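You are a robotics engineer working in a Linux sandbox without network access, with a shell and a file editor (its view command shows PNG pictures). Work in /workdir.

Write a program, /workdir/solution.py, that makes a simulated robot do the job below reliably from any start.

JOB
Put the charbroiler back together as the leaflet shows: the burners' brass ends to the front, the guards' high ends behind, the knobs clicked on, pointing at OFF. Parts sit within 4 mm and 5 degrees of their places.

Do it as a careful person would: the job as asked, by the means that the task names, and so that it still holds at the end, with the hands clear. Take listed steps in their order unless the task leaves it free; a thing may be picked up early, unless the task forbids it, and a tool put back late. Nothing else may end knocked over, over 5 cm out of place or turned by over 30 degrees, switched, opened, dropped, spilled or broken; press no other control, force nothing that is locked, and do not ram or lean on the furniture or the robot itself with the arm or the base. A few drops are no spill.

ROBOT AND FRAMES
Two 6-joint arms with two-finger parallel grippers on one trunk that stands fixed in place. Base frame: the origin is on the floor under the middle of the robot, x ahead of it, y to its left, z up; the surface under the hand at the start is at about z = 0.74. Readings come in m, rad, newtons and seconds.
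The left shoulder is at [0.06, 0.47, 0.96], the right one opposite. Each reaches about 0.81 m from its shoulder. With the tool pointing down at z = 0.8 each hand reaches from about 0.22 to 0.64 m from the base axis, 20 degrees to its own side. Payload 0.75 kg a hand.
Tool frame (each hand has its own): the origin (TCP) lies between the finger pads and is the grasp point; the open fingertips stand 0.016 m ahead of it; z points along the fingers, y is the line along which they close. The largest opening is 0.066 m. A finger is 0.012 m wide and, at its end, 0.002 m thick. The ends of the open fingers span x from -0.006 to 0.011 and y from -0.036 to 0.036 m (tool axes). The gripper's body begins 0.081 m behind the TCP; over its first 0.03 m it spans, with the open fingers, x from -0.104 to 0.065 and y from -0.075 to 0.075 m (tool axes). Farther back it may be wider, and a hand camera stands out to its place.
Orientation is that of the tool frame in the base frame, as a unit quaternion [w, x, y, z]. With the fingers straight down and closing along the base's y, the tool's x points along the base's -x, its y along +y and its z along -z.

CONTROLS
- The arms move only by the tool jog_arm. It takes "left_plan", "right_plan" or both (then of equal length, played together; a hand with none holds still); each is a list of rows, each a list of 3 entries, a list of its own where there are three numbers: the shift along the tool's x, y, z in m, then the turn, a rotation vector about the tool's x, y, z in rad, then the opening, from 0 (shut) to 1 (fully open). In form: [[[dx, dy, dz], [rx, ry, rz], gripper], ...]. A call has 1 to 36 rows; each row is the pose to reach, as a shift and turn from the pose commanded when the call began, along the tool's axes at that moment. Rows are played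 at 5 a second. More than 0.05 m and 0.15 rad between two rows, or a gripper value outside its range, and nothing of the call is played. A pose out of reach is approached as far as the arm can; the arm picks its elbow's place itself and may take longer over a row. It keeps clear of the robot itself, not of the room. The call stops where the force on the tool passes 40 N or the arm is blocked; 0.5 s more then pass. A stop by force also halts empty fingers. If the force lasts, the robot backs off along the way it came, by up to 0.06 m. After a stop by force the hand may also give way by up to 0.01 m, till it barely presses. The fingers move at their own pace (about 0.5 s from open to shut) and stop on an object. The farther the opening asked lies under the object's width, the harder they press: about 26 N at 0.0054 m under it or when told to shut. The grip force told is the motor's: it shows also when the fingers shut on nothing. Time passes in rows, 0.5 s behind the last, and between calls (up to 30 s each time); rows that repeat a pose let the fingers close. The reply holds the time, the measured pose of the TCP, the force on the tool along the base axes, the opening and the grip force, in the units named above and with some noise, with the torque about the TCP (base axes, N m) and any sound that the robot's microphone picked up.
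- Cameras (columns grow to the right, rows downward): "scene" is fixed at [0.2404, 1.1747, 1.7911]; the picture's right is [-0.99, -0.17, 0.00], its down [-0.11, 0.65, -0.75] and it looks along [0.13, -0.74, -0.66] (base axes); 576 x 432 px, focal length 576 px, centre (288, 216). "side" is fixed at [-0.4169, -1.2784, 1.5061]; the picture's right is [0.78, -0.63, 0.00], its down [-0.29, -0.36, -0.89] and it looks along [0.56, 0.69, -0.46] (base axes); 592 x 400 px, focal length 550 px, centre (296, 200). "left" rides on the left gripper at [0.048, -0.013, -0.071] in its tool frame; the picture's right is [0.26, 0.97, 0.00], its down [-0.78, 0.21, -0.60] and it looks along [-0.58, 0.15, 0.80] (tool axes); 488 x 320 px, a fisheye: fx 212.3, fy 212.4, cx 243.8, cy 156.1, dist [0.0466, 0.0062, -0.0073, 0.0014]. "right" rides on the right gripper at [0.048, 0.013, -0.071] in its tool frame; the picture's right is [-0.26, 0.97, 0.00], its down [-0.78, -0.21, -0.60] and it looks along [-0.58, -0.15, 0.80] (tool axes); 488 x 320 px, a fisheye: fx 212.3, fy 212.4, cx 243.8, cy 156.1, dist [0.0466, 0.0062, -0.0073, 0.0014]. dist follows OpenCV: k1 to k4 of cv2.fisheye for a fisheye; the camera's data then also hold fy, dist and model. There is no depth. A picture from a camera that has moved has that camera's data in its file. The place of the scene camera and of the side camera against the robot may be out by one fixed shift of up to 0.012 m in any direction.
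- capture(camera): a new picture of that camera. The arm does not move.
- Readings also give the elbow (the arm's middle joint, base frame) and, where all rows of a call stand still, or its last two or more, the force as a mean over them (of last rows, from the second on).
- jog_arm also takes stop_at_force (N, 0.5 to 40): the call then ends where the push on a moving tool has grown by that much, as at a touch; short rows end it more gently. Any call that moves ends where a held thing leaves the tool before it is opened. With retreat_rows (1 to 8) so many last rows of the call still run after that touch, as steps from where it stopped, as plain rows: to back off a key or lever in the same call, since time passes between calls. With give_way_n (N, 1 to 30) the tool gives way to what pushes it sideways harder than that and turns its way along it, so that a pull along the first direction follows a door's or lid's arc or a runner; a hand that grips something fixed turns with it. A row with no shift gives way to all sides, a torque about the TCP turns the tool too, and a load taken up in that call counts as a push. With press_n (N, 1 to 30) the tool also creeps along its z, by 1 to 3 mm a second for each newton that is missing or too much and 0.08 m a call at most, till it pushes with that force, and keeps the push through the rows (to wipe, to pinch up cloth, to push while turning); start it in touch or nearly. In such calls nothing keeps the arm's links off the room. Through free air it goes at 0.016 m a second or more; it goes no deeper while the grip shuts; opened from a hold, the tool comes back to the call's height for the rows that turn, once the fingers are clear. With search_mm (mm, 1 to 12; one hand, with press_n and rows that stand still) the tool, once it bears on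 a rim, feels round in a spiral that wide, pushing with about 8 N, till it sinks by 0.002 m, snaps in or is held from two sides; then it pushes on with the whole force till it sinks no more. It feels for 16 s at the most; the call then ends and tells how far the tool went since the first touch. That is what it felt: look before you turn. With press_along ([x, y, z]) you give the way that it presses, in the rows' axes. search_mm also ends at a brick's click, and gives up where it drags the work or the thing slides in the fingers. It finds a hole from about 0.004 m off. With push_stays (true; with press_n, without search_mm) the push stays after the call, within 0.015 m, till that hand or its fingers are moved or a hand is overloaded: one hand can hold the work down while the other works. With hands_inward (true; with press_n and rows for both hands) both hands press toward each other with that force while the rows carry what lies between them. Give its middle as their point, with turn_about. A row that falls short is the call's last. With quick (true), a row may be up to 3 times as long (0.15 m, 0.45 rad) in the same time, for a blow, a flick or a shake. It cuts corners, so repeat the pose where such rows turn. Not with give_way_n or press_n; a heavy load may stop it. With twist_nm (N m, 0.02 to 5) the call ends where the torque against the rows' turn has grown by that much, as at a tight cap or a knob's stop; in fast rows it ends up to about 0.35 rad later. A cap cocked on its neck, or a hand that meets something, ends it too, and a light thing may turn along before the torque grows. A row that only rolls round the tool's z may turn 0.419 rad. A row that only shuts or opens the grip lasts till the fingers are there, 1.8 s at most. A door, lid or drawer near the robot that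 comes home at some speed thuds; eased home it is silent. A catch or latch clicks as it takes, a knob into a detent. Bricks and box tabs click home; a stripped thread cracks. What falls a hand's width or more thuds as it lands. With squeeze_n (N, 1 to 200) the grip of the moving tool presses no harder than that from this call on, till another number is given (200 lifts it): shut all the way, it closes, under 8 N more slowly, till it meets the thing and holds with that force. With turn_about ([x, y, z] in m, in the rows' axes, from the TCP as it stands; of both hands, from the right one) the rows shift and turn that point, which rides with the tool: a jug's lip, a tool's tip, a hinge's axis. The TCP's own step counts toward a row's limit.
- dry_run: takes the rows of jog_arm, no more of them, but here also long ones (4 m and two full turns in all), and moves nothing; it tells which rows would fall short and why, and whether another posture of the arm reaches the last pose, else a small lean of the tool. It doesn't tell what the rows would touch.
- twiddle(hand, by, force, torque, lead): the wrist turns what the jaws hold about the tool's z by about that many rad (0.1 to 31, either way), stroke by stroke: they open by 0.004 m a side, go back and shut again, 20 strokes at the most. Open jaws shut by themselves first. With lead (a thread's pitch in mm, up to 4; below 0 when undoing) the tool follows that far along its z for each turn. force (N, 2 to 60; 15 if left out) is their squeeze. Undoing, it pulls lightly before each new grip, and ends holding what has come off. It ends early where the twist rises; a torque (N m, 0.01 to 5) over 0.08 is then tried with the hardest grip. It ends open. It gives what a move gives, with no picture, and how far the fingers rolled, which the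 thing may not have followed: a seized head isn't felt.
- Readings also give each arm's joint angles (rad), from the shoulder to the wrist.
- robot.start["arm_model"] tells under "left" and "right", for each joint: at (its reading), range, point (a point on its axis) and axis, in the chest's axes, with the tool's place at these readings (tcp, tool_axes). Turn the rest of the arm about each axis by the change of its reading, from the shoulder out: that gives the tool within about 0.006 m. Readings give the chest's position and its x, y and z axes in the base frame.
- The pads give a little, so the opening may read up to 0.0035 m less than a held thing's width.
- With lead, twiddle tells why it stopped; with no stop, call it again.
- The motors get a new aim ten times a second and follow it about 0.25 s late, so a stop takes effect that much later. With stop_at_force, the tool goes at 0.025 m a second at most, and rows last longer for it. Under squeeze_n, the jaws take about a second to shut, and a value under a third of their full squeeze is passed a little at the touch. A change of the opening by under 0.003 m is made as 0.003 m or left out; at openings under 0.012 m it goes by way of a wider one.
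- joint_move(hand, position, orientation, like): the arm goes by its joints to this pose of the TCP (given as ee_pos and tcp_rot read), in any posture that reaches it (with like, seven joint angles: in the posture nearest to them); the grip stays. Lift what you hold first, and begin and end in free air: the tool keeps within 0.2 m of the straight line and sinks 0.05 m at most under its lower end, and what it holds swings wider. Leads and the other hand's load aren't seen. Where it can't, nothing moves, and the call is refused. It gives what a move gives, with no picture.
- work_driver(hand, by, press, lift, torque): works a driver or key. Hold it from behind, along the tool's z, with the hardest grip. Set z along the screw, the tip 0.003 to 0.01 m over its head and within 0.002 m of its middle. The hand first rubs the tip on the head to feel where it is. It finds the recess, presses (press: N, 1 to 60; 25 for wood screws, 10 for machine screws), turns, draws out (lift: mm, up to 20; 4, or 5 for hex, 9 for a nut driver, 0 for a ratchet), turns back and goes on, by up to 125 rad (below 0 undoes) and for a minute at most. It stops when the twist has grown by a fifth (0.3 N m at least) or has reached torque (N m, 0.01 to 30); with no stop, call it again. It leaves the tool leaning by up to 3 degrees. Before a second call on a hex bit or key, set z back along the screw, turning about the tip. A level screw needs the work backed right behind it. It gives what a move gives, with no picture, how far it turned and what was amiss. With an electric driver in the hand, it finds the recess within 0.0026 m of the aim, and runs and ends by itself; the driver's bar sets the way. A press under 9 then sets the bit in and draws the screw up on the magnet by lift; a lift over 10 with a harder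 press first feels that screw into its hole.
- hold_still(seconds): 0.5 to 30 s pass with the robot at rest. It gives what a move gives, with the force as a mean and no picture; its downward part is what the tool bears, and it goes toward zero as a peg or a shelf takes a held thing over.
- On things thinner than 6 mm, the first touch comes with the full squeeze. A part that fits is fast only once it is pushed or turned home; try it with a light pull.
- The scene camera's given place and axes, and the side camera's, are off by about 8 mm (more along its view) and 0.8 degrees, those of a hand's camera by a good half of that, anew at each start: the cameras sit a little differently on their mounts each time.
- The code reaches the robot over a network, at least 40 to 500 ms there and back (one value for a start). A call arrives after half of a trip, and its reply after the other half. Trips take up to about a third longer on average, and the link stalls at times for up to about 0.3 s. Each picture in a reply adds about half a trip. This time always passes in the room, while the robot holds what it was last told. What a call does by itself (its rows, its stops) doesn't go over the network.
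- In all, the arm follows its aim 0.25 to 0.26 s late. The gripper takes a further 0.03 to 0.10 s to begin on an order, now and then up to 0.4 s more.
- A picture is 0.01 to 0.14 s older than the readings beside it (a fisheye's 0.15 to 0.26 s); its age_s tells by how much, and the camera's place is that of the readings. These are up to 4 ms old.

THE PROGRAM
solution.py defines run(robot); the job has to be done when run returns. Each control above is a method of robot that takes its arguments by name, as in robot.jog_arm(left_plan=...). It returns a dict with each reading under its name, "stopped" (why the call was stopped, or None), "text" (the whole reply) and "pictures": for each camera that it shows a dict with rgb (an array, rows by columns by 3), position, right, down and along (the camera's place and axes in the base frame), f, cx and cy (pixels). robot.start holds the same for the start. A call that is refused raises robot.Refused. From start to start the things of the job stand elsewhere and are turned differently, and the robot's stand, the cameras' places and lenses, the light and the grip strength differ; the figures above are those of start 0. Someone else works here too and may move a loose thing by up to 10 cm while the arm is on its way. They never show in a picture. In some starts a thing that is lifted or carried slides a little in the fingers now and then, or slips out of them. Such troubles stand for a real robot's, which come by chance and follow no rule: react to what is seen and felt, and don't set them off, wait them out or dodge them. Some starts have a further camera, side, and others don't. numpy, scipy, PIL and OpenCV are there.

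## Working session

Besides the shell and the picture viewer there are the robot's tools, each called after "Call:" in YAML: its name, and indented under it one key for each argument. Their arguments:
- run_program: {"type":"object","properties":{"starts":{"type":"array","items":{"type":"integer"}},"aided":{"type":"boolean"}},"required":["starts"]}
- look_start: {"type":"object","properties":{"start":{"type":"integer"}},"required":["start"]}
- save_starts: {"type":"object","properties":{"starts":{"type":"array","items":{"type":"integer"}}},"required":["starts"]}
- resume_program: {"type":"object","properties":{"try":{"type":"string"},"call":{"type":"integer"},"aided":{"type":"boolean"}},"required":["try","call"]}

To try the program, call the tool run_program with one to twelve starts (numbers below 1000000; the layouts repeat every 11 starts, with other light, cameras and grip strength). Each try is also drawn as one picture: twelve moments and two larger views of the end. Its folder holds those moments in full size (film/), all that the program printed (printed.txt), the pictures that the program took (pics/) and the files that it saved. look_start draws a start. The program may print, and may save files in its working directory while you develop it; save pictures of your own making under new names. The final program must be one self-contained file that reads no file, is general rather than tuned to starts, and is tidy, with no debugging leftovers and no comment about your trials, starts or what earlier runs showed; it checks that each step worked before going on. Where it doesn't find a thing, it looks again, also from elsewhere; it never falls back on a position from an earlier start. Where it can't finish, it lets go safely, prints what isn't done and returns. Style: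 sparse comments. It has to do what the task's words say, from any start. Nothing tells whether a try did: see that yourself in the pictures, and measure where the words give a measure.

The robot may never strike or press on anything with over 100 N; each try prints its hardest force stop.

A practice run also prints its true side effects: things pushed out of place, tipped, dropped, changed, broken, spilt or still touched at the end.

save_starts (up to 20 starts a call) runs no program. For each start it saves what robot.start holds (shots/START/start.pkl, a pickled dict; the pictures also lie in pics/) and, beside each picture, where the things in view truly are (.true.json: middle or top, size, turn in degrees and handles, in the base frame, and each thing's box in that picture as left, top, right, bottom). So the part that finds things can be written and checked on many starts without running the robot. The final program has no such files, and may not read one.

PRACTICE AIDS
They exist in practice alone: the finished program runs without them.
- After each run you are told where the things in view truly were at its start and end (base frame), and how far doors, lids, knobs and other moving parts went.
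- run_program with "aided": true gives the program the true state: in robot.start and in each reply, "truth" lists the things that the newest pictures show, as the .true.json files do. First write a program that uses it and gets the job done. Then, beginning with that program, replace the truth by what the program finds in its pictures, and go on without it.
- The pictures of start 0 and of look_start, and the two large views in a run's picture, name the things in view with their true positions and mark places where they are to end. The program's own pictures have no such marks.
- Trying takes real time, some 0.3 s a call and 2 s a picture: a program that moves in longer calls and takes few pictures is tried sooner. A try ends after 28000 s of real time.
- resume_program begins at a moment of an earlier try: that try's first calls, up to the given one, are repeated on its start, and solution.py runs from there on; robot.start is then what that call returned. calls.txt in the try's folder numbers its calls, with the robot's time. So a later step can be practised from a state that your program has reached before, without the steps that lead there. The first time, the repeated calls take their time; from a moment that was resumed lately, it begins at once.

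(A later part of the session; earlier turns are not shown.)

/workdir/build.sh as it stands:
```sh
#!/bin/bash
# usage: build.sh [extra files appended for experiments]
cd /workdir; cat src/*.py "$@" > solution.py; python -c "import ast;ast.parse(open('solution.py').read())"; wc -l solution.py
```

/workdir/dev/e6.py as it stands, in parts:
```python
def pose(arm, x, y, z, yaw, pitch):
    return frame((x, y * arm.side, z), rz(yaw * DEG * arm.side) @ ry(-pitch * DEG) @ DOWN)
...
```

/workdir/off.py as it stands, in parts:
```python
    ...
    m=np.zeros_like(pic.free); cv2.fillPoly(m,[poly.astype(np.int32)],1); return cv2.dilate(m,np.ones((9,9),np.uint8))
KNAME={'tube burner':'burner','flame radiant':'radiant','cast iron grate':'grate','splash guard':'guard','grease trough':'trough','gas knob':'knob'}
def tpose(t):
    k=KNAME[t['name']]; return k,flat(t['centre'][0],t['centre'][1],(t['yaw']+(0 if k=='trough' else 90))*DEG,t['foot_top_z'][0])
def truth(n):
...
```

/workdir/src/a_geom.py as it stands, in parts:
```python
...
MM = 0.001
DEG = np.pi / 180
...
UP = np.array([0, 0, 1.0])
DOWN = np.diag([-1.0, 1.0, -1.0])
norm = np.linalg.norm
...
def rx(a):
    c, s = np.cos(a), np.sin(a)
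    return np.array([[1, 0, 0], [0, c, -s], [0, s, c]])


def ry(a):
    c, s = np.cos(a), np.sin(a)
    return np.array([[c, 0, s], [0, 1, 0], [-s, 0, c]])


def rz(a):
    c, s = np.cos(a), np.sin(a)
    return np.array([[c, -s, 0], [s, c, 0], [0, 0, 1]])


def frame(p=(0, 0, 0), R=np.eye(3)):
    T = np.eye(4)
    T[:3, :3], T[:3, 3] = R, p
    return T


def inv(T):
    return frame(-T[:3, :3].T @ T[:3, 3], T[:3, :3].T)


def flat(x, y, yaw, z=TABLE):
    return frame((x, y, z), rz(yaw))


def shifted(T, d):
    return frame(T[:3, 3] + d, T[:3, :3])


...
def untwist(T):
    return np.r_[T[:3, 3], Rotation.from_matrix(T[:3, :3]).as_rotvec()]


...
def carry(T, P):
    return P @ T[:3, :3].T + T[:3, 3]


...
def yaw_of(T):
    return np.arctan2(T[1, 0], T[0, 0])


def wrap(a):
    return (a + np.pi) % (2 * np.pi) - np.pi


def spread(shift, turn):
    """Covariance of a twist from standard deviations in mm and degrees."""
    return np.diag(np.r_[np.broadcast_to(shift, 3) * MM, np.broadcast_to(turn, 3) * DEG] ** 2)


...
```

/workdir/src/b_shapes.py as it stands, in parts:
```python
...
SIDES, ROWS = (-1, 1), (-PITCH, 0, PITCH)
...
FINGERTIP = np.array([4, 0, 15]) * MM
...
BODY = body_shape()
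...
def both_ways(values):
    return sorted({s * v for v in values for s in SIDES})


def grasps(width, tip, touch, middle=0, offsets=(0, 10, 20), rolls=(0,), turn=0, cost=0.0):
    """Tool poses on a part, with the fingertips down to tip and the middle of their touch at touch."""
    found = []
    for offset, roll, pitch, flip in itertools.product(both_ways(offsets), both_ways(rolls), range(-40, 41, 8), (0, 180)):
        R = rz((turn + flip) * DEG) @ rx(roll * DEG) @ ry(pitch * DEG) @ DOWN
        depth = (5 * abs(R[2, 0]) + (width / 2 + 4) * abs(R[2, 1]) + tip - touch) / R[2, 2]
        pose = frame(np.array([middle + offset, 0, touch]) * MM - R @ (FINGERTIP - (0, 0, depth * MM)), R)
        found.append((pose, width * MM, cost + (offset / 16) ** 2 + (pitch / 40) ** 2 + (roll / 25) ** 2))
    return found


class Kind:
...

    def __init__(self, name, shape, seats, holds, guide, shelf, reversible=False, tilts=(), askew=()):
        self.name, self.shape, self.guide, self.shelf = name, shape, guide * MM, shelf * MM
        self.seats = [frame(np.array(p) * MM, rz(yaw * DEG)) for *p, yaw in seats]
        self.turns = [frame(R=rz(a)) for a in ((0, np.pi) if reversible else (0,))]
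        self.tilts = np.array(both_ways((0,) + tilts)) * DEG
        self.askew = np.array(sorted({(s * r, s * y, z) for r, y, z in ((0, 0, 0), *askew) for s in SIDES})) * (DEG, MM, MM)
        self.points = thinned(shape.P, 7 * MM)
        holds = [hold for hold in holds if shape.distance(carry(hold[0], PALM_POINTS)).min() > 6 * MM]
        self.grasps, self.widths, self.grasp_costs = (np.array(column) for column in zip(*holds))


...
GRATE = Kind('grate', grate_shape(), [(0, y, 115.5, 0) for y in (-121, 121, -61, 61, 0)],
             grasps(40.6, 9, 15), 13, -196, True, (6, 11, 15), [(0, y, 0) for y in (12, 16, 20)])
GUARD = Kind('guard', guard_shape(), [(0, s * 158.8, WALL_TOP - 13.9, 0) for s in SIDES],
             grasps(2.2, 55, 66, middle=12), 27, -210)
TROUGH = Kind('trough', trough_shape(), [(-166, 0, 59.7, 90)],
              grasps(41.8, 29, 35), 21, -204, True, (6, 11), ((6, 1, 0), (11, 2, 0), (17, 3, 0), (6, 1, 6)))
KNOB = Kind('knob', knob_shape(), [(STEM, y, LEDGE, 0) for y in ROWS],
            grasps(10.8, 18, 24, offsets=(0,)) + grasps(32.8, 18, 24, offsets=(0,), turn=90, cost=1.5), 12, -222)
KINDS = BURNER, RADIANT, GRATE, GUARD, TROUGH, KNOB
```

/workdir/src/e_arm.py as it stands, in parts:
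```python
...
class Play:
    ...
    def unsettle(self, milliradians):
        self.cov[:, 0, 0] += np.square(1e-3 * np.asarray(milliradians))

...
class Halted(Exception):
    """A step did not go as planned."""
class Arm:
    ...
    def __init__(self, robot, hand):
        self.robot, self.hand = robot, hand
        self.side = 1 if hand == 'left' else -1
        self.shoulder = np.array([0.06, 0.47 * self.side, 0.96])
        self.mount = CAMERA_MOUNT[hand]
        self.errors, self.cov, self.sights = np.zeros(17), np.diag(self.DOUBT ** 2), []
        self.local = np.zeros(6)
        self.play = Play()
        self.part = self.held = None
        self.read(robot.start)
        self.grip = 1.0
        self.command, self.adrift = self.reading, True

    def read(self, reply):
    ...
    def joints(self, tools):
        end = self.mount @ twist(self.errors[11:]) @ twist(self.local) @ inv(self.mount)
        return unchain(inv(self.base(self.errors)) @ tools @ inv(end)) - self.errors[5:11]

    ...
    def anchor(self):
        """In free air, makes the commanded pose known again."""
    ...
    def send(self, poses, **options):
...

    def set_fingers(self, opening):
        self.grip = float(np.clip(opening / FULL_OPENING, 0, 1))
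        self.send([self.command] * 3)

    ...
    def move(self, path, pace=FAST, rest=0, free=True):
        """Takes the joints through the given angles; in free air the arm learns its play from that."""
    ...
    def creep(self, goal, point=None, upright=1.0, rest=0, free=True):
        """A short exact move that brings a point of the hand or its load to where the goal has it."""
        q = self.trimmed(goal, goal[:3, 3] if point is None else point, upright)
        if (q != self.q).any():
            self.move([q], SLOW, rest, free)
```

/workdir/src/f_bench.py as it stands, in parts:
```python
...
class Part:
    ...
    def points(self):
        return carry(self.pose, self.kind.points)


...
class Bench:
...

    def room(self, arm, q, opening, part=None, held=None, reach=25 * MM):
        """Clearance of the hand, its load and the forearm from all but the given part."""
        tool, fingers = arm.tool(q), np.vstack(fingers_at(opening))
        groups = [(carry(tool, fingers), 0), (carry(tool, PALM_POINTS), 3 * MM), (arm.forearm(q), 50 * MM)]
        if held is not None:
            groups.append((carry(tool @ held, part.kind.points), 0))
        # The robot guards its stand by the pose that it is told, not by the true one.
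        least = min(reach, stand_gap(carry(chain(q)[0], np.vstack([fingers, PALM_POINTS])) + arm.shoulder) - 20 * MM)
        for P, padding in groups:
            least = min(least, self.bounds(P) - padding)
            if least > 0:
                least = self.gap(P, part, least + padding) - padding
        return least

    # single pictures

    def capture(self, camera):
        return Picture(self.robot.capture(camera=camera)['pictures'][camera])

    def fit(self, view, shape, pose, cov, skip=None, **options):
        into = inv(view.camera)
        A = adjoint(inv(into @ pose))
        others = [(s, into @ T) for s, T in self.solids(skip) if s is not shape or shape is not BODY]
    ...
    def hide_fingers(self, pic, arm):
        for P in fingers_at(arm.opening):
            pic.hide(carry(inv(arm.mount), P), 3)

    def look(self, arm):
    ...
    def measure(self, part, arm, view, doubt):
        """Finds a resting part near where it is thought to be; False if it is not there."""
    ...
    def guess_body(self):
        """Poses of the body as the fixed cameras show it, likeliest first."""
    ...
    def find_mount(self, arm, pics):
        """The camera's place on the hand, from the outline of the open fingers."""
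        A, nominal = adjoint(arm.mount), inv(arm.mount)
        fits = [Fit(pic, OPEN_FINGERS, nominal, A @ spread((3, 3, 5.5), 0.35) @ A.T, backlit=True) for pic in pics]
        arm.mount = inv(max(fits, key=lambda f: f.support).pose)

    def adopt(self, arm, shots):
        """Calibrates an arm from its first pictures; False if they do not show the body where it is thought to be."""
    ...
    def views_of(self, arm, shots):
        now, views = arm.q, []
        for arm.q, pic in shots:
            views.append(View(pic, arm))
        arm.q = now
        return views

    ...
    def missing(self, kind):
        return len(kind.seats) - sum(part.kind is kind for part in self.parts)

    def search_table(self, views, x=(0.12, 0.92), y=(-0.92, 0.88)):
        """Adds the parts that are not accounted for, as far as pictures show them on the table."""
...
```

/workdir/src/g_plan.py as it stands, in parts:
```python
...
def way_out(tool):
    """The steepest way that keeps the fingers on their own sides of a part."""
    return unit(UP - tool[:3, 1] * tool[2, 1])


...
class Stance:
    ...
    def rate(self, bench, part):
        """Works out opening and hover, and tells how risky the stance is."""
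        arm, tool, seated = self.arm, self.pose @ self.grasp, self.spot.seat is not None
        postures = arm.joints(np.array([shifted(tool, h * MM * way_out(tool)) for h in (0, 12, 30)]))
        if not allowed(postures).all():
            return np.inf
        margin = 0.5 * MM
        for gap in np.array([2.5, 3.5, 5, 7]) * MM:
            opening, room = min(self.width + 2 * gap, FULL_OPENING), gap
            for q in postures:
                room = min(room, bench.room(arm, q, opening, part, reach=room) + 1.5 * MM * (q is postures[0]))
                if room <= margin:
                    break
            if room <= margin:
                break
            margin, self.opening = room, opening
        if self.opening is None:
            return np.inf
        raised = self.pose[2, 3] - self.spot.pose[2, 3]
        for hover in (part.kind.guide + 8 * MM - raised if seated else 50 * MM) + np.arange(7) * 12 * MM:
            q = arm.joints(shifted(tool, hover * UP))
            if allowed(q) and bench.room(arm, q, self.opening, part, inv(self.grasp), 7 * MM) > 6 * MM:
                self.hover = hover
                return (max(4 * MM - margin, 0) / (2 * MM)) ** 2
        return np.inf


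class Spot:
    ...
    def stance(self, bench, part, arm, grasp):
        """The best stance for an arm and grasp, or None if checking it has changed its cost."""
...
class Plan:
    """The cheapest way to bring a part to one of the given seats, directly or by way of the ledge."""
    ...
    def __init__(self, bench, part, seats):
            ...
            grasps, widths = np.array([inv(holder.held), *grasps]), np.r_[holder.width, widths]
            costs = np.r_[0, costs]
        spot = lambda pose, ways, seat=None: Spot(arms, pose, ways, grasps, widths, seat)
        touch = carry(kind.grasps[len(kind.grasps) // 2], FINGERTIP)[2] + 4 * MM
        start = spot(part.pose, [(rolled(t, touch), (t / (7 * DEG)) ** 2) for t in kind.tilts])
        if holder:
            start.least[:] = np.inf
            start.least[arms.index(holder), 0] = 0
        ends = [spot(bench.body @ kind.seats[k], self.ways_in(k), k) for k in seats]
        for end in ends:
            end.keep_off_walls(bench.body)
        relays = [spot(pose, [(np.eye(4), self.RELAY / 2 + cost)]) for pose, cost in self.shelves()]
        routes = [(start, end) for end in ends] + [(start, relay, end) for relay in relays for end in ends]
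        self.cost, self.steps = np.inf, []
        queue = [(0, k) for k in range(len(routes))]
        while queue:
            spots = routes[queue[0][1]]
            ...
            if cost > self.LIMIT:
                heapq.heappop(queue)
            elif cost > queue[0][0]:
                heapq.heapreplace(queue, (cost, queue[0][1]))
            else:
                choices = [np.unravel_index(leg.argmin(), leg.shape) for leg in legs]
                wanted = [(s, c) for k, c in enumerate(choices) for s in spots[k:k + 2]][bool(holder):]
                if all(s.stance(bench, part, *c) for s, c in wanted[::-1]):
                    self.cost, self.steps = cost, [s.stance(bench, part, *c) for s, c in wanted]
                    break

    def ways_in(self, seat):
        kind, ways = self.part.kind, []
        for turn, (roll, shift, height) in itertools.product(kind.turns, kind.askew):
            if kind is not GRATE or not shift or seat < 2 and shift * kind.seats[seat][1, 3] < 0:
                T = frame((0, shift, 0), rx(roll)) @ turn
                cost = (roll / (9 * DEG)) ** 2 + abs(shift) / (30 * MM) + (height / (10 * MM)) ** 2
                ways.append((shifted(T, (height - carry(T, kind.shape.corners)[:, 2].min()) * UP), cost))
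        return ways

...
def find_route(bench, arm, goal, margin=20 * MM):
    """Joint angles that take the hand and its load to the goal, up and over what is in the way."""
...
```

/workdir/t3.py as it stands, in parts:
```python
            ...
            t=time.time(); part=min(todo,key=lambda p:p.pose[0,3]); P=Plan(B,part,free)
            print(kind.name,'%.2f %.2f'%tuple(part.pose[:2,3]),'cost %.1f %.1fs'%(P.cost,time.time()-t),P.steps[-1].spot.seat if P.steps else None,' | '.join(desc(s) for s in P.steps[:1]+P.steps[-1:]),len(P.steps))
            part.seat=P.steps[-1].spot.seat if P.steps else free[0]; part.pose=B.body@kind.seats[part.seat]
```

```bash
cd /workdir
python3 - <<'E'
s=open('src/b_shapes.py').read()
s=s.replace("def grasps(width, tip, touch, middle=0, offsets=(0, 10, 20), rolls=(0,), turn=0, cost=0.0):","def grasps(width, tip, touch, middle=0, offsets=(0, 10, 20), aside=0, rolls=(0,), turn=0, cost=0.0):")
s=s.replace("""    for offset, roll, pitch, flip in itertools.product(both_ways(offsets), both_ways(rolls), range(-40, 41, 8), (0, 180)):
""","""    choices = both_ways(offsets), both_ways([aside]), both_ways(rolls), range(-40, 41, 8), (0, 180)
    for offset, y, roll, pitch, flip in itertools.product(*choices):
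""").replace("np.array([middle + offset, 0, touch])","np.array([middle + offset, y, touch])")
s=s.replace("grasps(40.6, 9, 15), 13, -196, True, (6, 11, 15), [(0, y, 0) for y in (12, 16, 20)])","grasps(40.6, 9, 15) + grasps(10.5, 10.5, 16, aside=15, cost=1.5), 13, -196, True, (6, 11))")
s=s.replace("grasps(2.2, 55, 66, middle=12), 27, -210)","grasps(2.2, 55, 66, middle=12), 27, -210, tilts=(6, 12))")
s=s.replace("grasps(41.8, 29, 35), 21, -204, True, (6, 11),","grasps(41.8, 29, 35) + grasps(1.0, 26, 33, aside=20.3, cost=0.5), 21, -204, True, (6, 11, 16),")
open('src/b_shapes.py','w').write(s)
s=open('src/g_plan.py').read()
s=s.replace('''            if kind is not GRATE or not shift or seat < 2 and shift * kind.seats[seat][1, 3] < 0:
                T = frame((0, shift, 0), rx(roll)) @ turn
                cost = (roll / (9 * DEG)) ** 2 + abs(shift) / (30 * MM) + (height / (10 * MM)) ** 2
                ways.append((shifted(T, (height - carry(T, kind.shape.corners)[:, 2].min()) * UP), cost))
''','''            T = frame((0, shift, 0), rx(roll)) @ turn
            cost = (roll / (9 * DEG)) ** 2 + (height / (10 * MM)) ** 2
            ways.append((shifted(T, (height - carry(T, kind.shape.corners)[:, 2].min()) * UP), cost))
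''').replace("self.ways_in(k)","self.ways_in()").replace("def ways_in(self, seat)","def ways_in(self)")
s=s.replace("for gap in np.array([2.5, 3.5, 5, 7]) * MM:","for gap in np.array([2.5, 3.5, 5] if part.kind is GRATE else [2.5, 3.5, 5, 7]) * MM:")
s=s.replace("self.cost, self.steps = cost, [s.stance(bench, part, *c) for s, c in wanted]","self.cost, self.steps = cost, [s.stance(bench, part, *c) for s, c in wanted]")
open('src/g_plan.py','w').write(s)
s=open('src/e_arm.py').read()
s=s.replace("self.part = self.held = None\n","self.part = self.held = self.width = None\n")
open('src/e_arm.py','w').write(s)
E
cat > src/h_job.py <<'E'


# ---------------------------------------------------------------- the job

# Hand poses as x, y (to the hand's own side), z, yaw and forward lean.
PARK = (0.26, 0.50, 1.08, 0, 0)
SURVEY = ((0.33, 0.14, 1.06, -50, 0), (0.44, 0.10, 1.08, 0, 10), (0.30, 0.20, 1.06, -20, -10),
          (0.36, 0.36, 1.08, -95, 5), (0.56, 0.34, 1.08, 0, 15), (0.42, 0.38, 1.08, 0, 0),
          (0.28, 0.40, 1.08, 0, -15), (0.30, 0.62, 1.08, 0, -5), (0.48, 0.62, 1.08, 0, 10), (0.60, 0.46, 1.08, 0, 15))


def posture(arm, x, y, z, yaw, lean):
    return arm.joints(frame((x, y * arm.side, z), rz(yaw * arm.side * DEG) @ ry(-lean * DEG) @ DOWN))


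def ends_of(kind, pose):
    return carry(pose, np.array([kind.shape.low, kind.shape.high]) * (1, 0, 0))


def misfit(kind, pose, wanted):
    """How far the two ends of a part lie from where they are wanted, in the axes of that place."""
    return (ends_of(kind, pose) - ends_of(kind, wanted)) @ rz(yaw_of(wanted))


class Job:
    def __init__(self, robot):
        self.bench = Bench(robot)

    def go(self, arm, q):
        for other in self.bench.arms:
            if other is not arm and norm(other.q - posture(other, *PARK)) > 0.3:
                self.travel(other, posture(other, *PARK))
        self.travel(arm, q)

    def travel(self, arm, q):
        arm.anchor()
        arm.move(find_route(self.bench, arm, q), rest=2)

    def survey(self):
        bench, views = self.bench, []
        for arm in bench.arms:
            arm.anchor()
            arm.move([posture(arm, *PARK)])
        guesses = bench.guess_body()
        bench.body = guesses[0]
        for arm in bench.arms:
            shots = []
            for place in SURVEY:
                arm.move([posture(arm, *place)], rest=2)
                shots.append((arm.q, bench.capture(arm.hand)))
            arm.move([posture(arm, *PARK)])
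            bench.find_mount(arm, [pic for _, pic in shots[:4]])
            for _, pic in shots:
                bench.hide_fingers(pic, arm)
            if not bench.adopt(arm, shots):
                raise Halted('the charbroiler was not found')
            views += bench.views_of(arm, shots)
        bench.search_table(views)
        bench.set_bounds()

    def take(self, part, stance):
        bench, arm, kind = self.bench, stance.arm, part.kind
        held = inv(stance.grasp)
        relative = inv(part.pose) @ stance.pose @ stance.grasp
        planned = part.pose
        arm.set_fingers(stance.opening)
        self.go(arm, arm.joints(shifted(part.pose @ relative, stance.hover * UP)))
        if not bench.measure(part, arm, bench.look(arm), spread((10, 10, 1), (0.5, 0.5, 20 if kind is KNOB else 4))):
            raise Halted(f'a {kind.name} is not where it was seen')
        if np.abs(misfit(kind, part.pose, planned)).max() > 8 * MM:
            return False
        above = kind.shape.high[2] - carry(relative, FINGERTIP)[2] + 9 * MM
        goal = lambda height: shifted(part.pose @ relative, height * way_out(part.pose @ relative))
        arm.creep(goal(above), rest=2)
        bench.measure(part, arm, bench.look(arm), spread((2, 2, 1), (0.5, 0.5, 6 if kind is KNOB else 1)))
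        arm.creep(goal(above - 6 * MM))
        arm.creep(goal(0), free=False)
        arm.set_fingers(0)
        if abs(arm.opening - stance.width + 2 * MM) > 4 * MM:
            arm.set_fingers(stance.opening)
            arm.creep(goal(stance.hover))
            return False
        arm.part, arm.held, arm.width = part, held, stance.width
        part.seat = None
        arm.play.unsettle([0, 12, 12, 3, 6, 0])
        arm.creep(goal(12 * MM))
        arm.creep(shifted(goal(0), stance.hover * UP), rest=2)
        bench.look(arm)
        return True

    def line_up(self, arm, pose, tolerance):
        for _ in range(3):
            arm.creep(pose @ inv(arm.held), pose[:3, 3], upright=0.4, rest=2)
            self.bench.look(arm)
            if np.abs(misfit(arm.part.kind, arm.part.pose, pose) * (1, 1, 0.4)).max() < tolerance:
                break

    def put(self, stance):
        bench, arm = self.bench, stance.arm
        part, kind = arm.part, arm.part.kind
        at = lambda height: shifted(stance.pose, height * UP)
        self.go(arm, arm.joints(at(stance.hover) @ inv(arm.held)))
        bench.look(arm)
        seat = stance.spot.seat
        entry = 8 * MM if seat is None else kind.guide + 4 * MM - (stance.pose[2, 3] - stance.spot.pose[2, 3])
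        self.line_up(arm, at(entry), 2.5 * MM if seat is None else 0.9 * MM)
        for height in np.linspace(entry, 0, int(entry / (11 * MM)) + 2)[1:]:
            arm.creep(at(height) @ inv(arm.held), at(height)[:3, 3], free=False, rest=2)
            bench.look(arm)
        if kind is KNOB and seat is not None:
            arm.send([arm.command] * 8, press_n=15, press_along=(-arm.reading[2, :3]).tolist())
            bench.look(arm)
        arm.set_fingers(stance.opening)
        tool = arm.tool()
        arm.part = arm.held = None
        part.pose = min((stance.spot.pose @ turn for turn in kind.turns), key=lambda T: norm(T - stance.pose))
        part.seat, part.level = seat, False
        arm.play.unsettle([0, 12, 12, 3, 6, 0])
        arm.creep(shifted(tool, 25 * MM * way_out(tool)), free=False)
        arm.creep(shifted(tool, max(stance.hover, 40 * MM) * UP), rest=2)
        return bench.measure(part, arm, bench.look(arm), spread((3, 3, 3), (3, 2, 2)))

    def free_seats(self, kind):
        free = [k for k in range(len(kind.seats)) if all(p.seat != k for p in self.bench.parts if p.kind is kind)]
        return [k for k in free if kind is not GRATE or k // 2 == free[0] // 2]

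    def install(self, part):
        for _ in range(6):
            steps = Plan(self.bench, part, self.free_seats(part.kind)).steps
            if not steps:
                return
            if any(arm.part for arm in self.bench.arms):
                self.put(steps[0])
            else:
                self.take(part, steps[0])
            if part.seat is not None:
                return

    def run(self):
        self.survey()
        for kind in KINDS:
            for part in sorted((p for p in self.bench.parts if p.kind is kind), key=lambda p: abs(p.pose[0, 3] - 0.4)):
                self.install(part)


def run(robot):
    Job(robot).run()
E
python3 - <<'E'
s=open('/workdir/src/f_bench.py').read()
s=s.replace('''    def room(self, arm''','''    def set_bounds(self):
        """The hands stay over the part of the table that the parts have shown to be free."""
        P = np.vstack([part.points() for part in self.parts] + [carry(self.body, BODY.corners) - (0.05, 0, 0)])
        self.far = {s: P[s * (P[:, 1] - self.body[1, 3]) > 0, 0].max() for s in SIDES}
        self.wide = max(0.8, np.abs(P[:, 1]).max() + 0.02)

    def room(self, arm''')
open('/workdir/src/f_bench.py','w').write(s)
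E
cat > dev/dbg.py <<'E'


# ======== development hooks
import pickle, time, traceback
np.set_printoptions(precision=1, suppress=True, linewidth=200)
KNAME = {'tube burner': 'burner', 'flame radiant': 'radiant', 'cast iron grate': 'grate', 'splash guard': 'guard', 'grease trough': 'trough', 'gas knob': 'knob'}
class Spy:
    def __init__(s, robot): s.r, s.start, s.Refused, s.n, s.truth, s.last, s.t = robot, robot.start, robot.Refused, 0, robot.start.get('truth'), robot.start, 0
    def __getattr__(s, name):
        def call(**kw):
            s.n += 1
            r = getattr(s.r, name)(**kw)
            if name == 'capture': s.truth, s.raw = r.get('truth'), r['pictures'][kw['camera']]
            else:
                s.last, s.t = r, r.get('time_s', s.t)
                extra = [l for l in r['text'].split('\n') if any(w in l.lower() for w in ('sound', 'heard', 'click', 'thud', 'reach', 'short', 'left the', 'slid'))]
                if r.get('stopped') or extra or len(kw) > 1 and name == 'jog_arm': log('!!', name, r.get('stopped'), ' / '.join(l for l in r['text'].split('\n') if not l.startswith(('left_', 'right_', 'chest', 'time_s')))[:330])
            return r
        return call
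SPY = None; W = np.eye(4); DUMP = []; JOB = None
def log(*a): print('%4d' % SPY.n, *a, flush=True)
def true_poses():
    return [(KNAME[t['name']], flat(t['centre'][0], t['centre'][1], (t['yaw'] + (0 if t['name'] == 'grease trough' else 90)) * DEG, t['foot_top_z'][0]), t) for t in SPY.truth or [] if t['name'] in KNAME]
def versus(part):
    c = [(norm((inv(W) @ T)[:3, 3] - part.pose[:3, 3]), inv(W) @ T, t) for k, T, t in true_poses() if k == part.kind.name]
    if not c: return ''
    d, T, t = min(c, key=lambda x: x[0])
    if d > .06: return 'true: none near'
    T = min((T @ u for u in part.kind.turns), key=lambda U: norm(U - part.pose))
    mid = carry(part.pose, (part.kind.shape.low + part.kind.shape.high) / 2)
    e = (np.r_[T[:2, 3], t['centre'][2]] - mid) @ rz(yaw_of(part.pose))
    return 'true-mine %s yaw %.1f' % (e / MM, wrap(yaw_of(T) - yaw_of(part.pose)) / DEG)
def desc(s):
    G = s.grasp; rel = inv(s.spot.pose) @ s.pose
    return '%s p%.0f r%.0f o%.0f w%.0f t%.0f z%.0f op%.1f h%.0f' % (s.arm.hand[0], np.arcsin(G[2, 0]) / DEG, np.arcsin(G[2, 1]) / DEG, carry(G, FINGERTIP - (0, 0, .004))[0] / MM, s.width / MM, np.arcsin(rel[2, 1]) / DEG, rel[2, 3] / MM, (s.opening - s.width) / 2 / MM, s.hover / MM)
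def hook(cls, name):
    def deco(f):
        old = getattr(cls, name); setattr(cls, name, lambda *a, **k: f(old, *a, **k))
    return deco
def tw(T): d = untwist(T); return np.r_[d[:3] / MM, d[3:] / DEG]
FITS = []
@hook(Fit, '__init__')
def _(old, s, pic, shape, guess, cov, *a, **k):
    old(s, pic, shape, guess, cov, *a, **k); FITS.append((shape, s, guess)); del FITS[:-12]
@hook(Job, 'survey')
def _(old, job):
    global W
    old(job); b = job.bench
    log('survey', {k.name: b.missing(k) for k in KINDS if b.missing(k)}, 'body', b.body[:2, 3] / MM, '%.2f' % (yaw_of(b.body) / DEG), 'cpu %.0f' % time.process_time())
    tr = [(KNAME[t['name']], np.array(t['centre'][:2])) for t in SPY.start.get('truth') or [] if t['name'] in KNAME]
    if tr:
        pairs = [(p.pose[:2, 3], min((c for k, c in tr if k == p.kind.name), key=lambda c: norm(c - p.pose[:2, 3]), default=np.zeros(2))) for p in b.parts]
        A, B = map(np.array, zip(*[(a, c) for a, c in pairs if norm(a - c) < .03]))
        a, c = A - A.mean(0), B - B.mean(0); yaw = np.arctan2((a[:, 0] * c[:, 1] - a[:, 1] * c[:, 0]).sum(), (a * c).sum())
        W = frame(np.r_[B.mean(0) - rz(yaw)[:2, :2] @ A.mean(0), 0], rz(yaw))
        log('W', tw(W), 'rms %.1f' % (np.sqrt(((A @ W[:2, :2].T + W[:2, 3] - B) ** 2).mean()) / MM), 'true body', (W @ b.body)[:2, 3] / MM, '%.2f' % (yaw_of(W @ b.body) / DEG))
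TARGET = None
@hook(Bench, 'look')
def _(old, b, arm, *a, **k):
    before, held = arm.tool(), arm.held; del FITS[:]
    v = old(b, arm, *a, **k)
    f = [f for s, f, g in FITS if s is BODY]
    txt = 'look ' + ('body n%d s%.2f' % (f[-1].count, f[-1].support) if f else '') + ' dtool %s' % tw(inv(before) @ arm.tool())
    if arm.part:
        f = [f for s, f, g in FITS if s is arm.part.kind.shape]
        if f: txt += ' | load s%.2f d%s' % (f[-1].support, tw(inv(held) @ arm.held))
        if TARGET is not None: m = misfit(arm.part.kind, arm.part.pose, TARGET) / MM; txt += ' | x%.1f y%.1f,%.1f z%.1f,%.1f' % (m[:, 0].mean(), *m[:, 1], *m[:, 2])
        txt += ' ' + versus(arm.part)
    log(txt)
    DUMP.append(dict(n=SPY.n, raw=SPY.raw, hand=arm.hand, q=arm.q, camera=v.camera, cov=v.cov, mount=arm.mount, opening=arm.opening, held=arm.held, load=b.parts.index(arm.part) if arm.part else None, body=b.body, parts=[(p.kind.name, p.pose, p.seat) for p in b.parts], truth=SPY.truth, W=W))
    return v
@hook(Bench, 'measure')
def _(old, b, part, *a, **k):
    before = part.pose; del FITS[:]
    ok = old(b, part, *a, **k); f = max((f for s, f, g in FITS if s is part.kind.shape), key=lambda f: f.merit)
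    log('measure', part.kind.name, bool(ok), 'n%d s%.2f' % (f.count, f.support), 'd', tw(inv(before) @ part.pose), versus(part)); return ok
@hook(Plan, '__init__')
def _(old, P, b, part, *a, **k):
    t = time.process_time(); old(P, b, part, *a, **k)
    log('PLAN', part.kind.name, (part.pose[:3, 3] / MM).round(), 'cost %.1f %.1fs' % (P.cost, time.process_time() - t), 'seat', P.steps[-1].spot.seat if P.steps else None, ' | '.join(desc(s) for s in P.steps))
@hook(Job, 'put')
def _(old, job, stance, *a):
    global TARGET
    TARGET = stance.pose
    try: return old(job, stance, *a)
    finally: TARGET = None
@hook(Arm, 'set_fingers')
def _(old, arm, w):
    before = arm.tool(); old(arm, w)
    if w == 0 or arm.part: log('fingers %.1f -> %.1f' % (w / MM, arm.opening / MM), 'F%.0f' % SPY.last[arm.hand + '_gripper_force'], 'moved', tw(inv(before) @ arm.tool()))
@hook(Arm, 'creep')
def _(old, arm, goal, point=None, *a, **k):
    old(arm, goal, point, *a, **k)
    p = goal[:3, 3] if point is None else point
    if VERBOSE: log('  creep err', (carry(arm.tool() @ inv(goal), p) - p) / MM, untwist(arm.tool() @ inv(goal))[3:] / DEG)
VERBOSE = True
main = run
def run(robot):
    global SPY
    SPY = Spy(robot)
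    try: main(SPY)
    except Exception: log(traceback.format_exc())
    log('END sim %.0f s cpu %.0f s' % (SPY.t, time.process_time()))
    pickle.dump(DUMP, open('dump.pkl', 'wb'))
E
./build.sh dev/dbg.py && python3 -c "import solution" && K=guard,grate,trough python3 t3.py 7 6 5 | cut -c1-150
```

```text
1541 solution.py
== 7 [ 0.574 -0.119] {-1: np.float64(0.8232030797165844), 1: np.float64(0.7340560950947617)} 0.8278401310603957
grate 0.33 -0.45 cost 1.9 0.4s 0 r p24 r0 o0 t0 y0 z0 op5.0 h50 | r p24 r0 o0 t0 y0 z0 op5.0 h57 2
grate 0.44 -0.43 cost 3.6 0.2s 1 r p40 r0 o-11 t0 y0 z0 op5.0 h50 | r p40 r0 o-11 t0 y0 z0 op5.0 h57 2
grate 0.52 -0.47 cost 0.2 0.1s 2 r p-16 r0 o0 t0 y0 z0 op5.0 h50 | r p-16 r0 o0 t0 y0 z0 op5.0 h21 2
grate 0.63 -0.45 cost 1.6 0.1s 3 r p32 r0 o-0 t0 y0 z0 op5.0 h50 | r p32 r0 o-0 t0 y0 z0 op5.0 h21 2
grate 0.78 -0.46 cost inf 0.1s None  0
guard 0.47 0.46 cost 3.3 0.3s 0 l p24 r0 o10 t0 y0 z0 op7.0 h50 | r p-16 r0 o14 t0 y0 z0 op7.0 h95 4
guard 0.57 0.37 cost inf 0.1s None  0
trough 0.59 -0.71 cost 0.5 0.2s 0 r p-8 r0 o-0 t0 y0 z0 op7.0 h50 | r p-8 r0 o-0 t0 y0 z0 op7.0 h53 2
== 6 [ 0.518 -0.021] {-1: np.float64(0.8241352234845589), 1: np.float64(0.7001976805777064)} 0.8
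grate 0.24 -0.35 cost inf 25.3s None  0
grate 0.36 -0.36 cost 4.4 0.5s 1 r p16 r0 o-0 t0 y0 z0 op5.0 h50 | l p-16 r0 o0 t0 y0 z0 op5.0 h57 4
grate 0.47 -0.35 cost 0.2 0.1s 2 r p16 r0 o-0 t0 y0 z0 op5.0 h50 | r p16 r0 o-0 t0 y0 z0 op5.0 h21 2
grate 0.70 -0.42 cost 3.7 0.3s 3 r p-24 r0 o0 t0 y0 z0 op5.0 h50 | l p24 r0 o-0 t0 y0 z0 op5.0 h21 4
grate 0.70 -0.32 cost 1.8 0.1s 4 r p-32 r0 o-0 t0 y0 z0 op5.0 h50 | r p-32 r0 o-0 t0 y0 z0 op5.0 h21 2
guard 0.41 0.48 cost 2.8 0.4s 0 l p-8 r0 o13 t0 y0 z0 op7.0 h50 | r p8 r0 o13 t0 y0 z0 op7.0 h95 4
guard 0.42 0.54 cost 2.3 0.3s 1 l p16 r0 o14 t-6 y-6 z0 op7.0 h50 | l p16 r0 o14 t0 y0 z0 op7.0 h95 2
trough 0.61 -0.60 cost 0.5 0.2s 0 r p-8 r0 o-0 t0 y0 z0 op7.0 h50 | r p-8 r0 o-0 t0 y0 z0 op7.0 h53 2
== 5 [0.519 0.025] {-1: np.float64(0.765612204349422), 1: np.float64(0.6907499270414872)} 0.8
grate 0.25 -0.33 cost 1.8 0.2s 0 r p16 r0 o-0 t0 y0 z0 op5.0 h50 | r p16 r0 o-0 t0 y0 z0 op5.0 h57 2
grate 0.37 -0.32 cost 4.1 0.5s 1 r p-8 r0 o-0 t0 y0 z0 op5.0 h50 | l p-8 r0 o0 t0 y0 z0 op5.0 h57 4
grate 0.47 -0.31 cost 0.7 0.2s 2 r p32 r0 o-0 t0 y0 z0 op5.0 h50 | r p32 r0 o-0 t0 y0 z0 op5.0 h21 2
grate 0.55 -0.31 cost 2.7 0.2s 3 r p-8 r0 o0 t0 y0 z0 op5.0 h50 | l p16 r0 o-0 t0 y0 z0 op5.0 h21 4
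grate 0.70 -0.31 cost inf 0.1s None  0
guard 0.44 0.67 cost 0.0 0.1s 1 l p-8 r0 o13 t0 y0 z0 op7.0 h50 | l p-8 r0 o13 t0 y0 z0 op7.0 h95 2
guard 0.46 0.55 cost 2.9 0.3s 0 l p8 r0 o11 t0 y0 z0 op7.0 h50 | r p-24 r0 o14 t0 y0 z0 op7.0 h95 4
trough 0.69 -0.55 cost 6.6 0.2s 0 r p-8 r0 o0 t-16 y-8 z1 op7.0 h50 | r p-8 r0 o0 t0 y0 z0 op7.0 h53 2
```

```bash
cd /workdir && sed -i 's/27, -210, tilts=(6, 12))/27, -210, tilts=(6, 12), askew=[(7, 1, 0)])/' src/b_shapes.py && ./build.sh dev/dbg.py
```

```text
1541 solution.py
```

Call:
run_program:
  starts: [5]
  aided: true

```text
start 5: the program ran to its end; ended at 173 s after 91 calls; force stops 0; side effects: none; picture: runs/013_start5/film.png
truly, at the start (base frame, m): tube burner middle [0.264, 0.413, 0.752], turned 11.0 degrees; flame radiant middle [0.47, 0.36, 0.753], turned 0.0 degrees; tube burner middle [0.337, 0.391, 0.752], turned -1.0 degrees; flame radiant middle [0.563, 0.355, 0.753], turned -1.0 degrees; tube burner middle [0.39, 0.332, 0.752], turned 7.0 degrees; flame radiant middle [0.658, 0.344, 0.753], turned -2.0 degrees; cast iron grate middle [0.257, -0.324, 0.752], turned -14.0 degrees; cast iron grate middle [0.378, -0.315, 0.752], turned 4.0 degrees; cast iron grate middle [0.474, -0.302, 0.752], turned -1.0 degrees; cast iron grate middle [0.555, -0.303, 0.752], turned 3.0 degrees; cast iron grate middle [0.697, -0.304, 0.752], turned 21.0 degrees; splash guard middle [0.457, 0.551, 0.781], turned -103.0 degrees; splash guard middle [0.439, 0.67, 0.781], turned -100.0 degrees; grease trough middle [0.698, -0.546, 0.76], turned 89.0 degrees; gas knob middle [0.334, -0.548, 0.755], turned -69.0 degrees; gas knob middle [0.397, -0.505, 0.755], turned -80.0 degrees
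truly, at the end (base frame, m): tube burner middle [0.264, 0.413, 0.752], turned 11.0 degrees; flame radiant middle [0.47, 0.36, 0.753], turned 0.0 degrees; tube burner middle [0.31, 0.396, 0.752], turned -156.0 degrees; flame radiant middle [0.563, 0.355, 0.753], turned -1.0 degrees; tube burner middle [0.521, 0.031, 0.802], turned -90.0 degrees; flame radiant middle [0.658, 0.344, 0.753], turned -2.0 degrees; cast iron grate middle [0.257, -0.324, 0.752], turned -14.0 degrees; cast iron grate middle [0.378, -0.315, 0.752], turned 4.0 degrees; cast iron grate middle [0.474, -0.302, 0.752], turned -1.0 degrees; cast iron grate middle [0.555, -0.303, 0.752], turned 3.0 degrees; cast iron grate middle [0.697, -0.304, 0.752], turned 21.0 degrees; splash guard middle [0.457, 0.551, 0.781], turned -103.0 degrees; splash guard middle [0.439, 0.67, 0.781], turned -100.0 degrees; grease trough middle [0.698, -0.546, 0.76], turned 89.0 degrees; gas knob middle [0.334, -0.548, 0.755], turned -69.0 degrees; gas knob middle [0.397, -0.505, 0.755], turned -80.0 degrees
 83   creep err [0.9 0.5 0.7] [-0.3  0.2  0.1]
  84 look body n0 s0.00 dtool [0. 0. 0. 0. 0. 0.]
  84 measure burner True n166 s0.67 d [0.6 0.3 0.  0.  0.  0.1] true-mine [-0.6 -0.8  0.2] yaw -0.2
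  85   creep err [ 1.4 -0.3  0. ] [ 0.2  1.  -0. ]
  86   creep err [ 2.  -1.5  0.8] [-0.4  0.4 -0.2]
  87 fingers 0.0 -> 22.7 F28 moved [ 0.3  0.9  0.4  0.  -0.3 -0.2]
  88   creep err [-5.2 -0.  -3.7] [ 0.2  0.9 -0.1]
  89   creep err [-1.1  1.4  0.8] [-0.  -0.1  0.1]
  90 look body n0 s0.00 dtool [0. 0. 0. 0. 0. 0.] | load s0.60 d[ 1.5  0.1 -0.5  0.1  0.  -0. ] true-mine [-0.4  0.2 -0.6] yaw -0.1
  90 PLAN burner [335. 391. 798.] cost 0.0 0.1s seat 2 l p-22 r22 o-3 w23 t0 z0 op7.0 h41
  91 !! jog_arm stopped in row 4 (left hand): the held thing left the tool; the commanded pose is now the measured one left joints allow a turn about the tool's z of: [4.887, -1.047] / stopped in row 4 (left hand): the held thing left the tool; the commanded pose is now the measured one
  91 Traceback (most recent call last):
  File "solution.py", line 1538, in run
    try: main(SPY)
         ~~~~^^^^^
  File "solution.py", line 1437, in run
    Job(robot).run()
    ~~~~~~~~~~~~~~^^
  File "solution.py", line 1433, in run
    self.install(part)
    ~~~~~~~~~~~~^^^^^^
  File "solution.py", line 1423, in install
    self.put(steps[0])
    ~~~~~~~~^^^^^^^^^^
  File "solution.py", line 1475, in <lambda>
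    old = getattr(cls, name); setattr(cls, name, lambda *a, **k: f(old, *a, **k))
                                                                 ~^^^^^^^^^^^^^^
  File "solution.py", line 1522, in _
    try: return old(job, stance, *a)
                ~~~^^^^^^^^^^^^^^^^^
  File "solution.py", line 1392, in put
    self.go(arm, arm.joints(at(stance.hover) @ inv(arm.held)))
    ~~~~~~~^^^^^^^^^^^^^^^^^^^^^^^^^^^^^^^^^^^^^^^^^^^^^^^^^^^
  File "solution.py", line 1323, in go
    self.travel(arm, q)
    ~~~~~~~~~~~^^^^^^^^
  File "solution.py", line 1327, in travel
    arm.move(find_route(self.bench, arm, q), rest=2)
    ~~~~~~~~^^^^^^^^^^^^^^^^^^^^^^^^^^^^^^^^^^^^^^^^
  File "solution.py", line 855, in move
    self.send(rows[first:first + 36])
    ~~~~~~~~~^^^^^^^^^^^^^^^^^^^^^^^^
  File "solution.py", line 821, in send
    raise Halted(f"the {self.hand} arm was stopped: {reply['stopped'] or 'out of reach'}")
<run_path>.Halted: the left arm was stopped: stopped in row 4 (left hand): the held thing left the tool; the commanded pose is now the measured one

  91 END sim 173 s cpu 60 s
```

```bash
cd /workdir && head -n 70 runs/013_start5/printed.txt | cut -c1-220
```

```text
  48 survey {} body [518.5  25.1] -0.41 cpu 52
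  48 W [1.1 1.7 0.  0.  0.  0.3] rms 0.6 true body [519.4  29.8] -0.07
  48 PLAN burner [391. 329. 740.] cost 0.9 0.7s seat 1 l p-16 r-8 o0 w23 t0 z0 op5.0 h50 | l p-16 r-8 o0 w23 t0 z0 op7.0 h41
  51 look body n0 s0.00 dtool [0. 0. 0. 0. 0. 0.]
  51 measure burner True n142 s0.85 d [ 0.4  1.2  0.   0.   0.  -0.2] true-mine [-1.1 -0.9  0.2] yaw 0.2
  52   creep err [ 1.6 -1.   0.2] [-0.4 -0.2 -0.1]
  53 look body n0 s0.00 dtool [0. 0. 0. 0. 0. 0.]
  53 measure burner True n149 s0.85 d [-0.7 -0.4  0.   0.   0.  -0.1] true-mine [-0.4 -0.5  0.2] yaw 0.3
  54   creep err [-0.6  0.3  0.9] [-0.5 -0.3 -0. ]
  55   creep err [ 0.7  0.7 -0.3] [-1.  -1.  -0.2]
  56 fingers 0.0 -> 22.7 F28 moved [-0.   0.2  0.4 -0.1 -0.1 -0.1]
  57   creep err [-1.8  3.4 -5.4] [-0.   0.2  0.2]
  58   creep err [-2.1 -0.3  1. ] [-0.2 -0.7  0.1]
  59 look body n0 s0.00 dtool [0. 0. 0. 0. 0. 0.] | load s0.75 d[-0.6  0.3  1.1  0.  -0.4  0. ] true-mine [ 0.3 -1.3 -0.4] yaw -0.1
  59 PLAN burner [385. 331. 799.] cost 0.6 0.2s seat 1 l p-15 r-8 o1 w23 t0 z0 op7.0 h41
  61 look body n266 s0.67 dtool [ 0.6  0.5  0.6 -0.   0.1 -0. ] | load s0.65 d[-0.9 -0.1 -0.9  0.2 -0.6  0.2] | x-1.9 y1.8,2.9 z37.8,38.7 true-mine [ 2.5 -0.1  0.7] yaw -0.2
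  62   creep err [ 0.8 -1.  -0.3] [ 0.  -0.8  0.1]
  63 look body n277 s0.62 dtool [-0.1  0.1  0.  -0.  -0.  -0. ] | load s0.60 d[ 0.   0.  -0.1  0.1 -0.  -0. ] | x1.0 y-1.1,-0.7 z35.0,38.2 true-mine [1.7 0.1 1.3] yaw -0.0
  64   creep err [ 0.1 -0.7 -0.5] [ 0.3 -0.7 -0.3]
  65 look body n273 s0.64 dtool [ 0.  -0.1  0.2  0.   0.   0. ] | load s0.60 d[ 0.   0.1 -0.   0.2 -0.1 -0. ] | x0.2 y-0.2,-1.5 z35.0,37.6 true-mine [2.5 0.1 0.6] yaw 0.4
  66   creep err [-0.2 -0.2  0. ] [ 0.7 -0.5 -0.3]
  67 look body n274 s0.67 dtool [-0.   0.   0.1 -0.   0.  -0. ] | load s0.62 d[-0.1  0.   0.2  0.1  0.1 -0. ] | x-0.3 y0.4,-0.7 z36.4,37.8 true-mine [1.9 0.5 0.8] yaw 0.4
  68   creep err [ 0.4 -1.2 -1. ] [ 1.1 -0.1  0.2]
  69 look body n264 s0.60 dtool [ 0.1 -0.  -0.   0.   0.  -0. ] | load s0.60 d[-0.   0.  -0.   0.2 -0.   0. ] | x0.3 y-1.6,-0.8 z26.6,26.8 true-mine [2.2 0.6 1.2] yaw -0.2
  70   creep err [-0.3 -2.2 -0. ] [ 1.2 -0.4 -0.2]
  71 look body n282 s0.60 dtool [-0.1  0.1 -0.1  0.  -0.  -0. ] | load s0.62 d[-0.   0.   0.1  0.1  0.   0. ] | x-0.2 y-1.9,-2.4 z18.0,19.5 true-mine [1.8 0.6 1.2] yaw 0.2
  72   creep err [-0.1 -3.5  4.5] [ 0.1  0.1 -0.1]
  73 look body n307 s0.62 dtool [ 0.  0.  0.  0. -0. -0.] | load s0.67 d[ 0.2 -0.  -0.1 -0.  -0.4 -0.1] | x0.1 y-3.3,-3.7 z13.0,14.3 true-mine [1.5 0.7 1.3] yaw 0.2
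  74   creep err [ 0.7 -3.5 11. ] [-0.3 -0.7 -0.3]
  75 look body n313 s0.61 dtool [ 0.1  0.  -0.2 -0.   0.  -0. ] | load s0.64 d[ 0.2  0.1 -0.1  0.1 -1.   0.2] | x0.8 y-3.2,-3.5 z8.1,14.0 true-mine [1.1 0.5 0.8] yaw 0.1
  76 fingers 37.4 -> 37.6 F0 moved [-3.1 -0.4  0.5  0.5 -0.5 -0.1]
  77   creep err [-2.5  3.6 -4.4] [0.8 0.6 0. ]
  78   creep err [ 4.  -0.9 10.4] [-0.5 -1.2 -0.1]
  79 look body n506 s0.62 dtool [-0.1 -0.   0.5 -0.   0.   0. ]
  79 measure burner True n131 s0.68 d [-1.5  0.2  2.4 -1.6 -0.7 -0.4] true-mine [ 3.2  0.7 -1.5] yaw 0.5
  79 PLAN burner [337. 388. 740.] cost 1.2 0.2s seat 2 l p-22 r22 o-1 w23 t0 z0 op3.5 h50 | l p-22 r22 o-1 w23 t0 z0 op7.0 h41
  82 look body n0 s0.00 dtool [0. 0. 0. 0. 0. 0.]
  82 measure burner True n93 s0.77 d [-0.4 -0.3  0.   0.   0.  -0.1] true-mine [ 0.  -0.5  0.2] yaw -0.1
  83   creep err [0.9 0.5 0.7] [-0.3  0.2  0.1]
  84 look body n0 s0.00 dtool [0. 0. 0. 0. 0. 0.]
  84 measure burner True n166 s0.67 d [0.6 0.3 0.  0.  0.  0.1] true-mine [-0.6 -0.8  0.2] yaw -0.2
  85   creep err [ 1.4 -0.3  0. ] [ 0.2  1.  -0. ]
  86   creep err [ 2.  -1.5  0.8] [-0.4  0.4 -0.2]
  87 fingers 0.0 -> 22.7 F28 moved [ 0.3  0.9  0.4  0.  -0.3 -0.2]
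  88   creep err [-5.2 -0.  -3.7] [ 0.2  0.9 -0.1]
  89   creep err [-1.1  1.4  0.8] [-0.  -0.1  0.1]
  90 look body n0 s0.00 dtool [0. 0. 0. 0. 0. 0.] | load s0.60 d[ 1.5  0.1 -0.5  0.1  0.  -0. ] true-mine [-0.4  0.2 -0.6] yaw -0.1
  90 PLAN burner [335. 391. 798.] cost 0.0 0.1s seat 2 l p-22 r22 o-3 w23 t0 z0 op7.0 h41
  91 !! jog_arm stopped in row 4 (left hand): the held thing left the tool; the commanded pose is now the measured one left joints allow a turn about the tool's z of: [4.887, -1.047] / stopped in row 4 (left hand): the h
  91 Traceback (most recent call last):
  File "solution.py", line 1538, in run
    try: main(SPY)
         ~~~~^^^^^
  File "solution.py", line 1437, in run
    Job(robot).run()
    ~~~~~~~~~~~~~~^^
  File "solution.py", line 1433, in run
    self.install(part)
    ~~~~~~~~~~~~^^^^^^
  File "solution.py", line 1423, in install
    self.put(steps[0])
    ~~~~~~~~^^^^^^^^^^
  File "solution.py", line 1475, in <lambda>
    old = getattr(cls, name); setattr(cls, name, lambda *a, **k: f(old, *a, **k))
                                                                 ~^^^^^^^^^^^^^^
  File "solution.py", line 1522, in _
    try: return old(job, stance, *a)
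                ~~~^^^^^^^^^^^^^^^^^
  File "solution.py", line 1392, in put
    self.go(arm, arm.joints(at(stance.hover) @ inv(arm.held)))
```

```bash
cd /workdir && ls runs/013_start5/film runs/013_start5/pics | tail -30 | tr '\n' ' '; tail -3 runs/013_start5/calls.txt | cut -c1-600
```

```text
063_left.json 063_left.png 066_left.json 066_left.png 073_left.json 073_left.png 076_left.json 076_left.png 078_left.json 078_left.png 080_left.json 080_left.png 082_left.json 082_left.png 084_left.json 084_left.png 087_left.json 087_left.png 089_left.json 089_left.png 091_left.json 091_left.png 096_left.json 096_left.png 100_left.json 100_left.png 102_left.json 102_left.png 109_left.json 109_left.png 89 169.0 s jog_arm
90 169.2 s capture
91 172.8 s jog_arm
```

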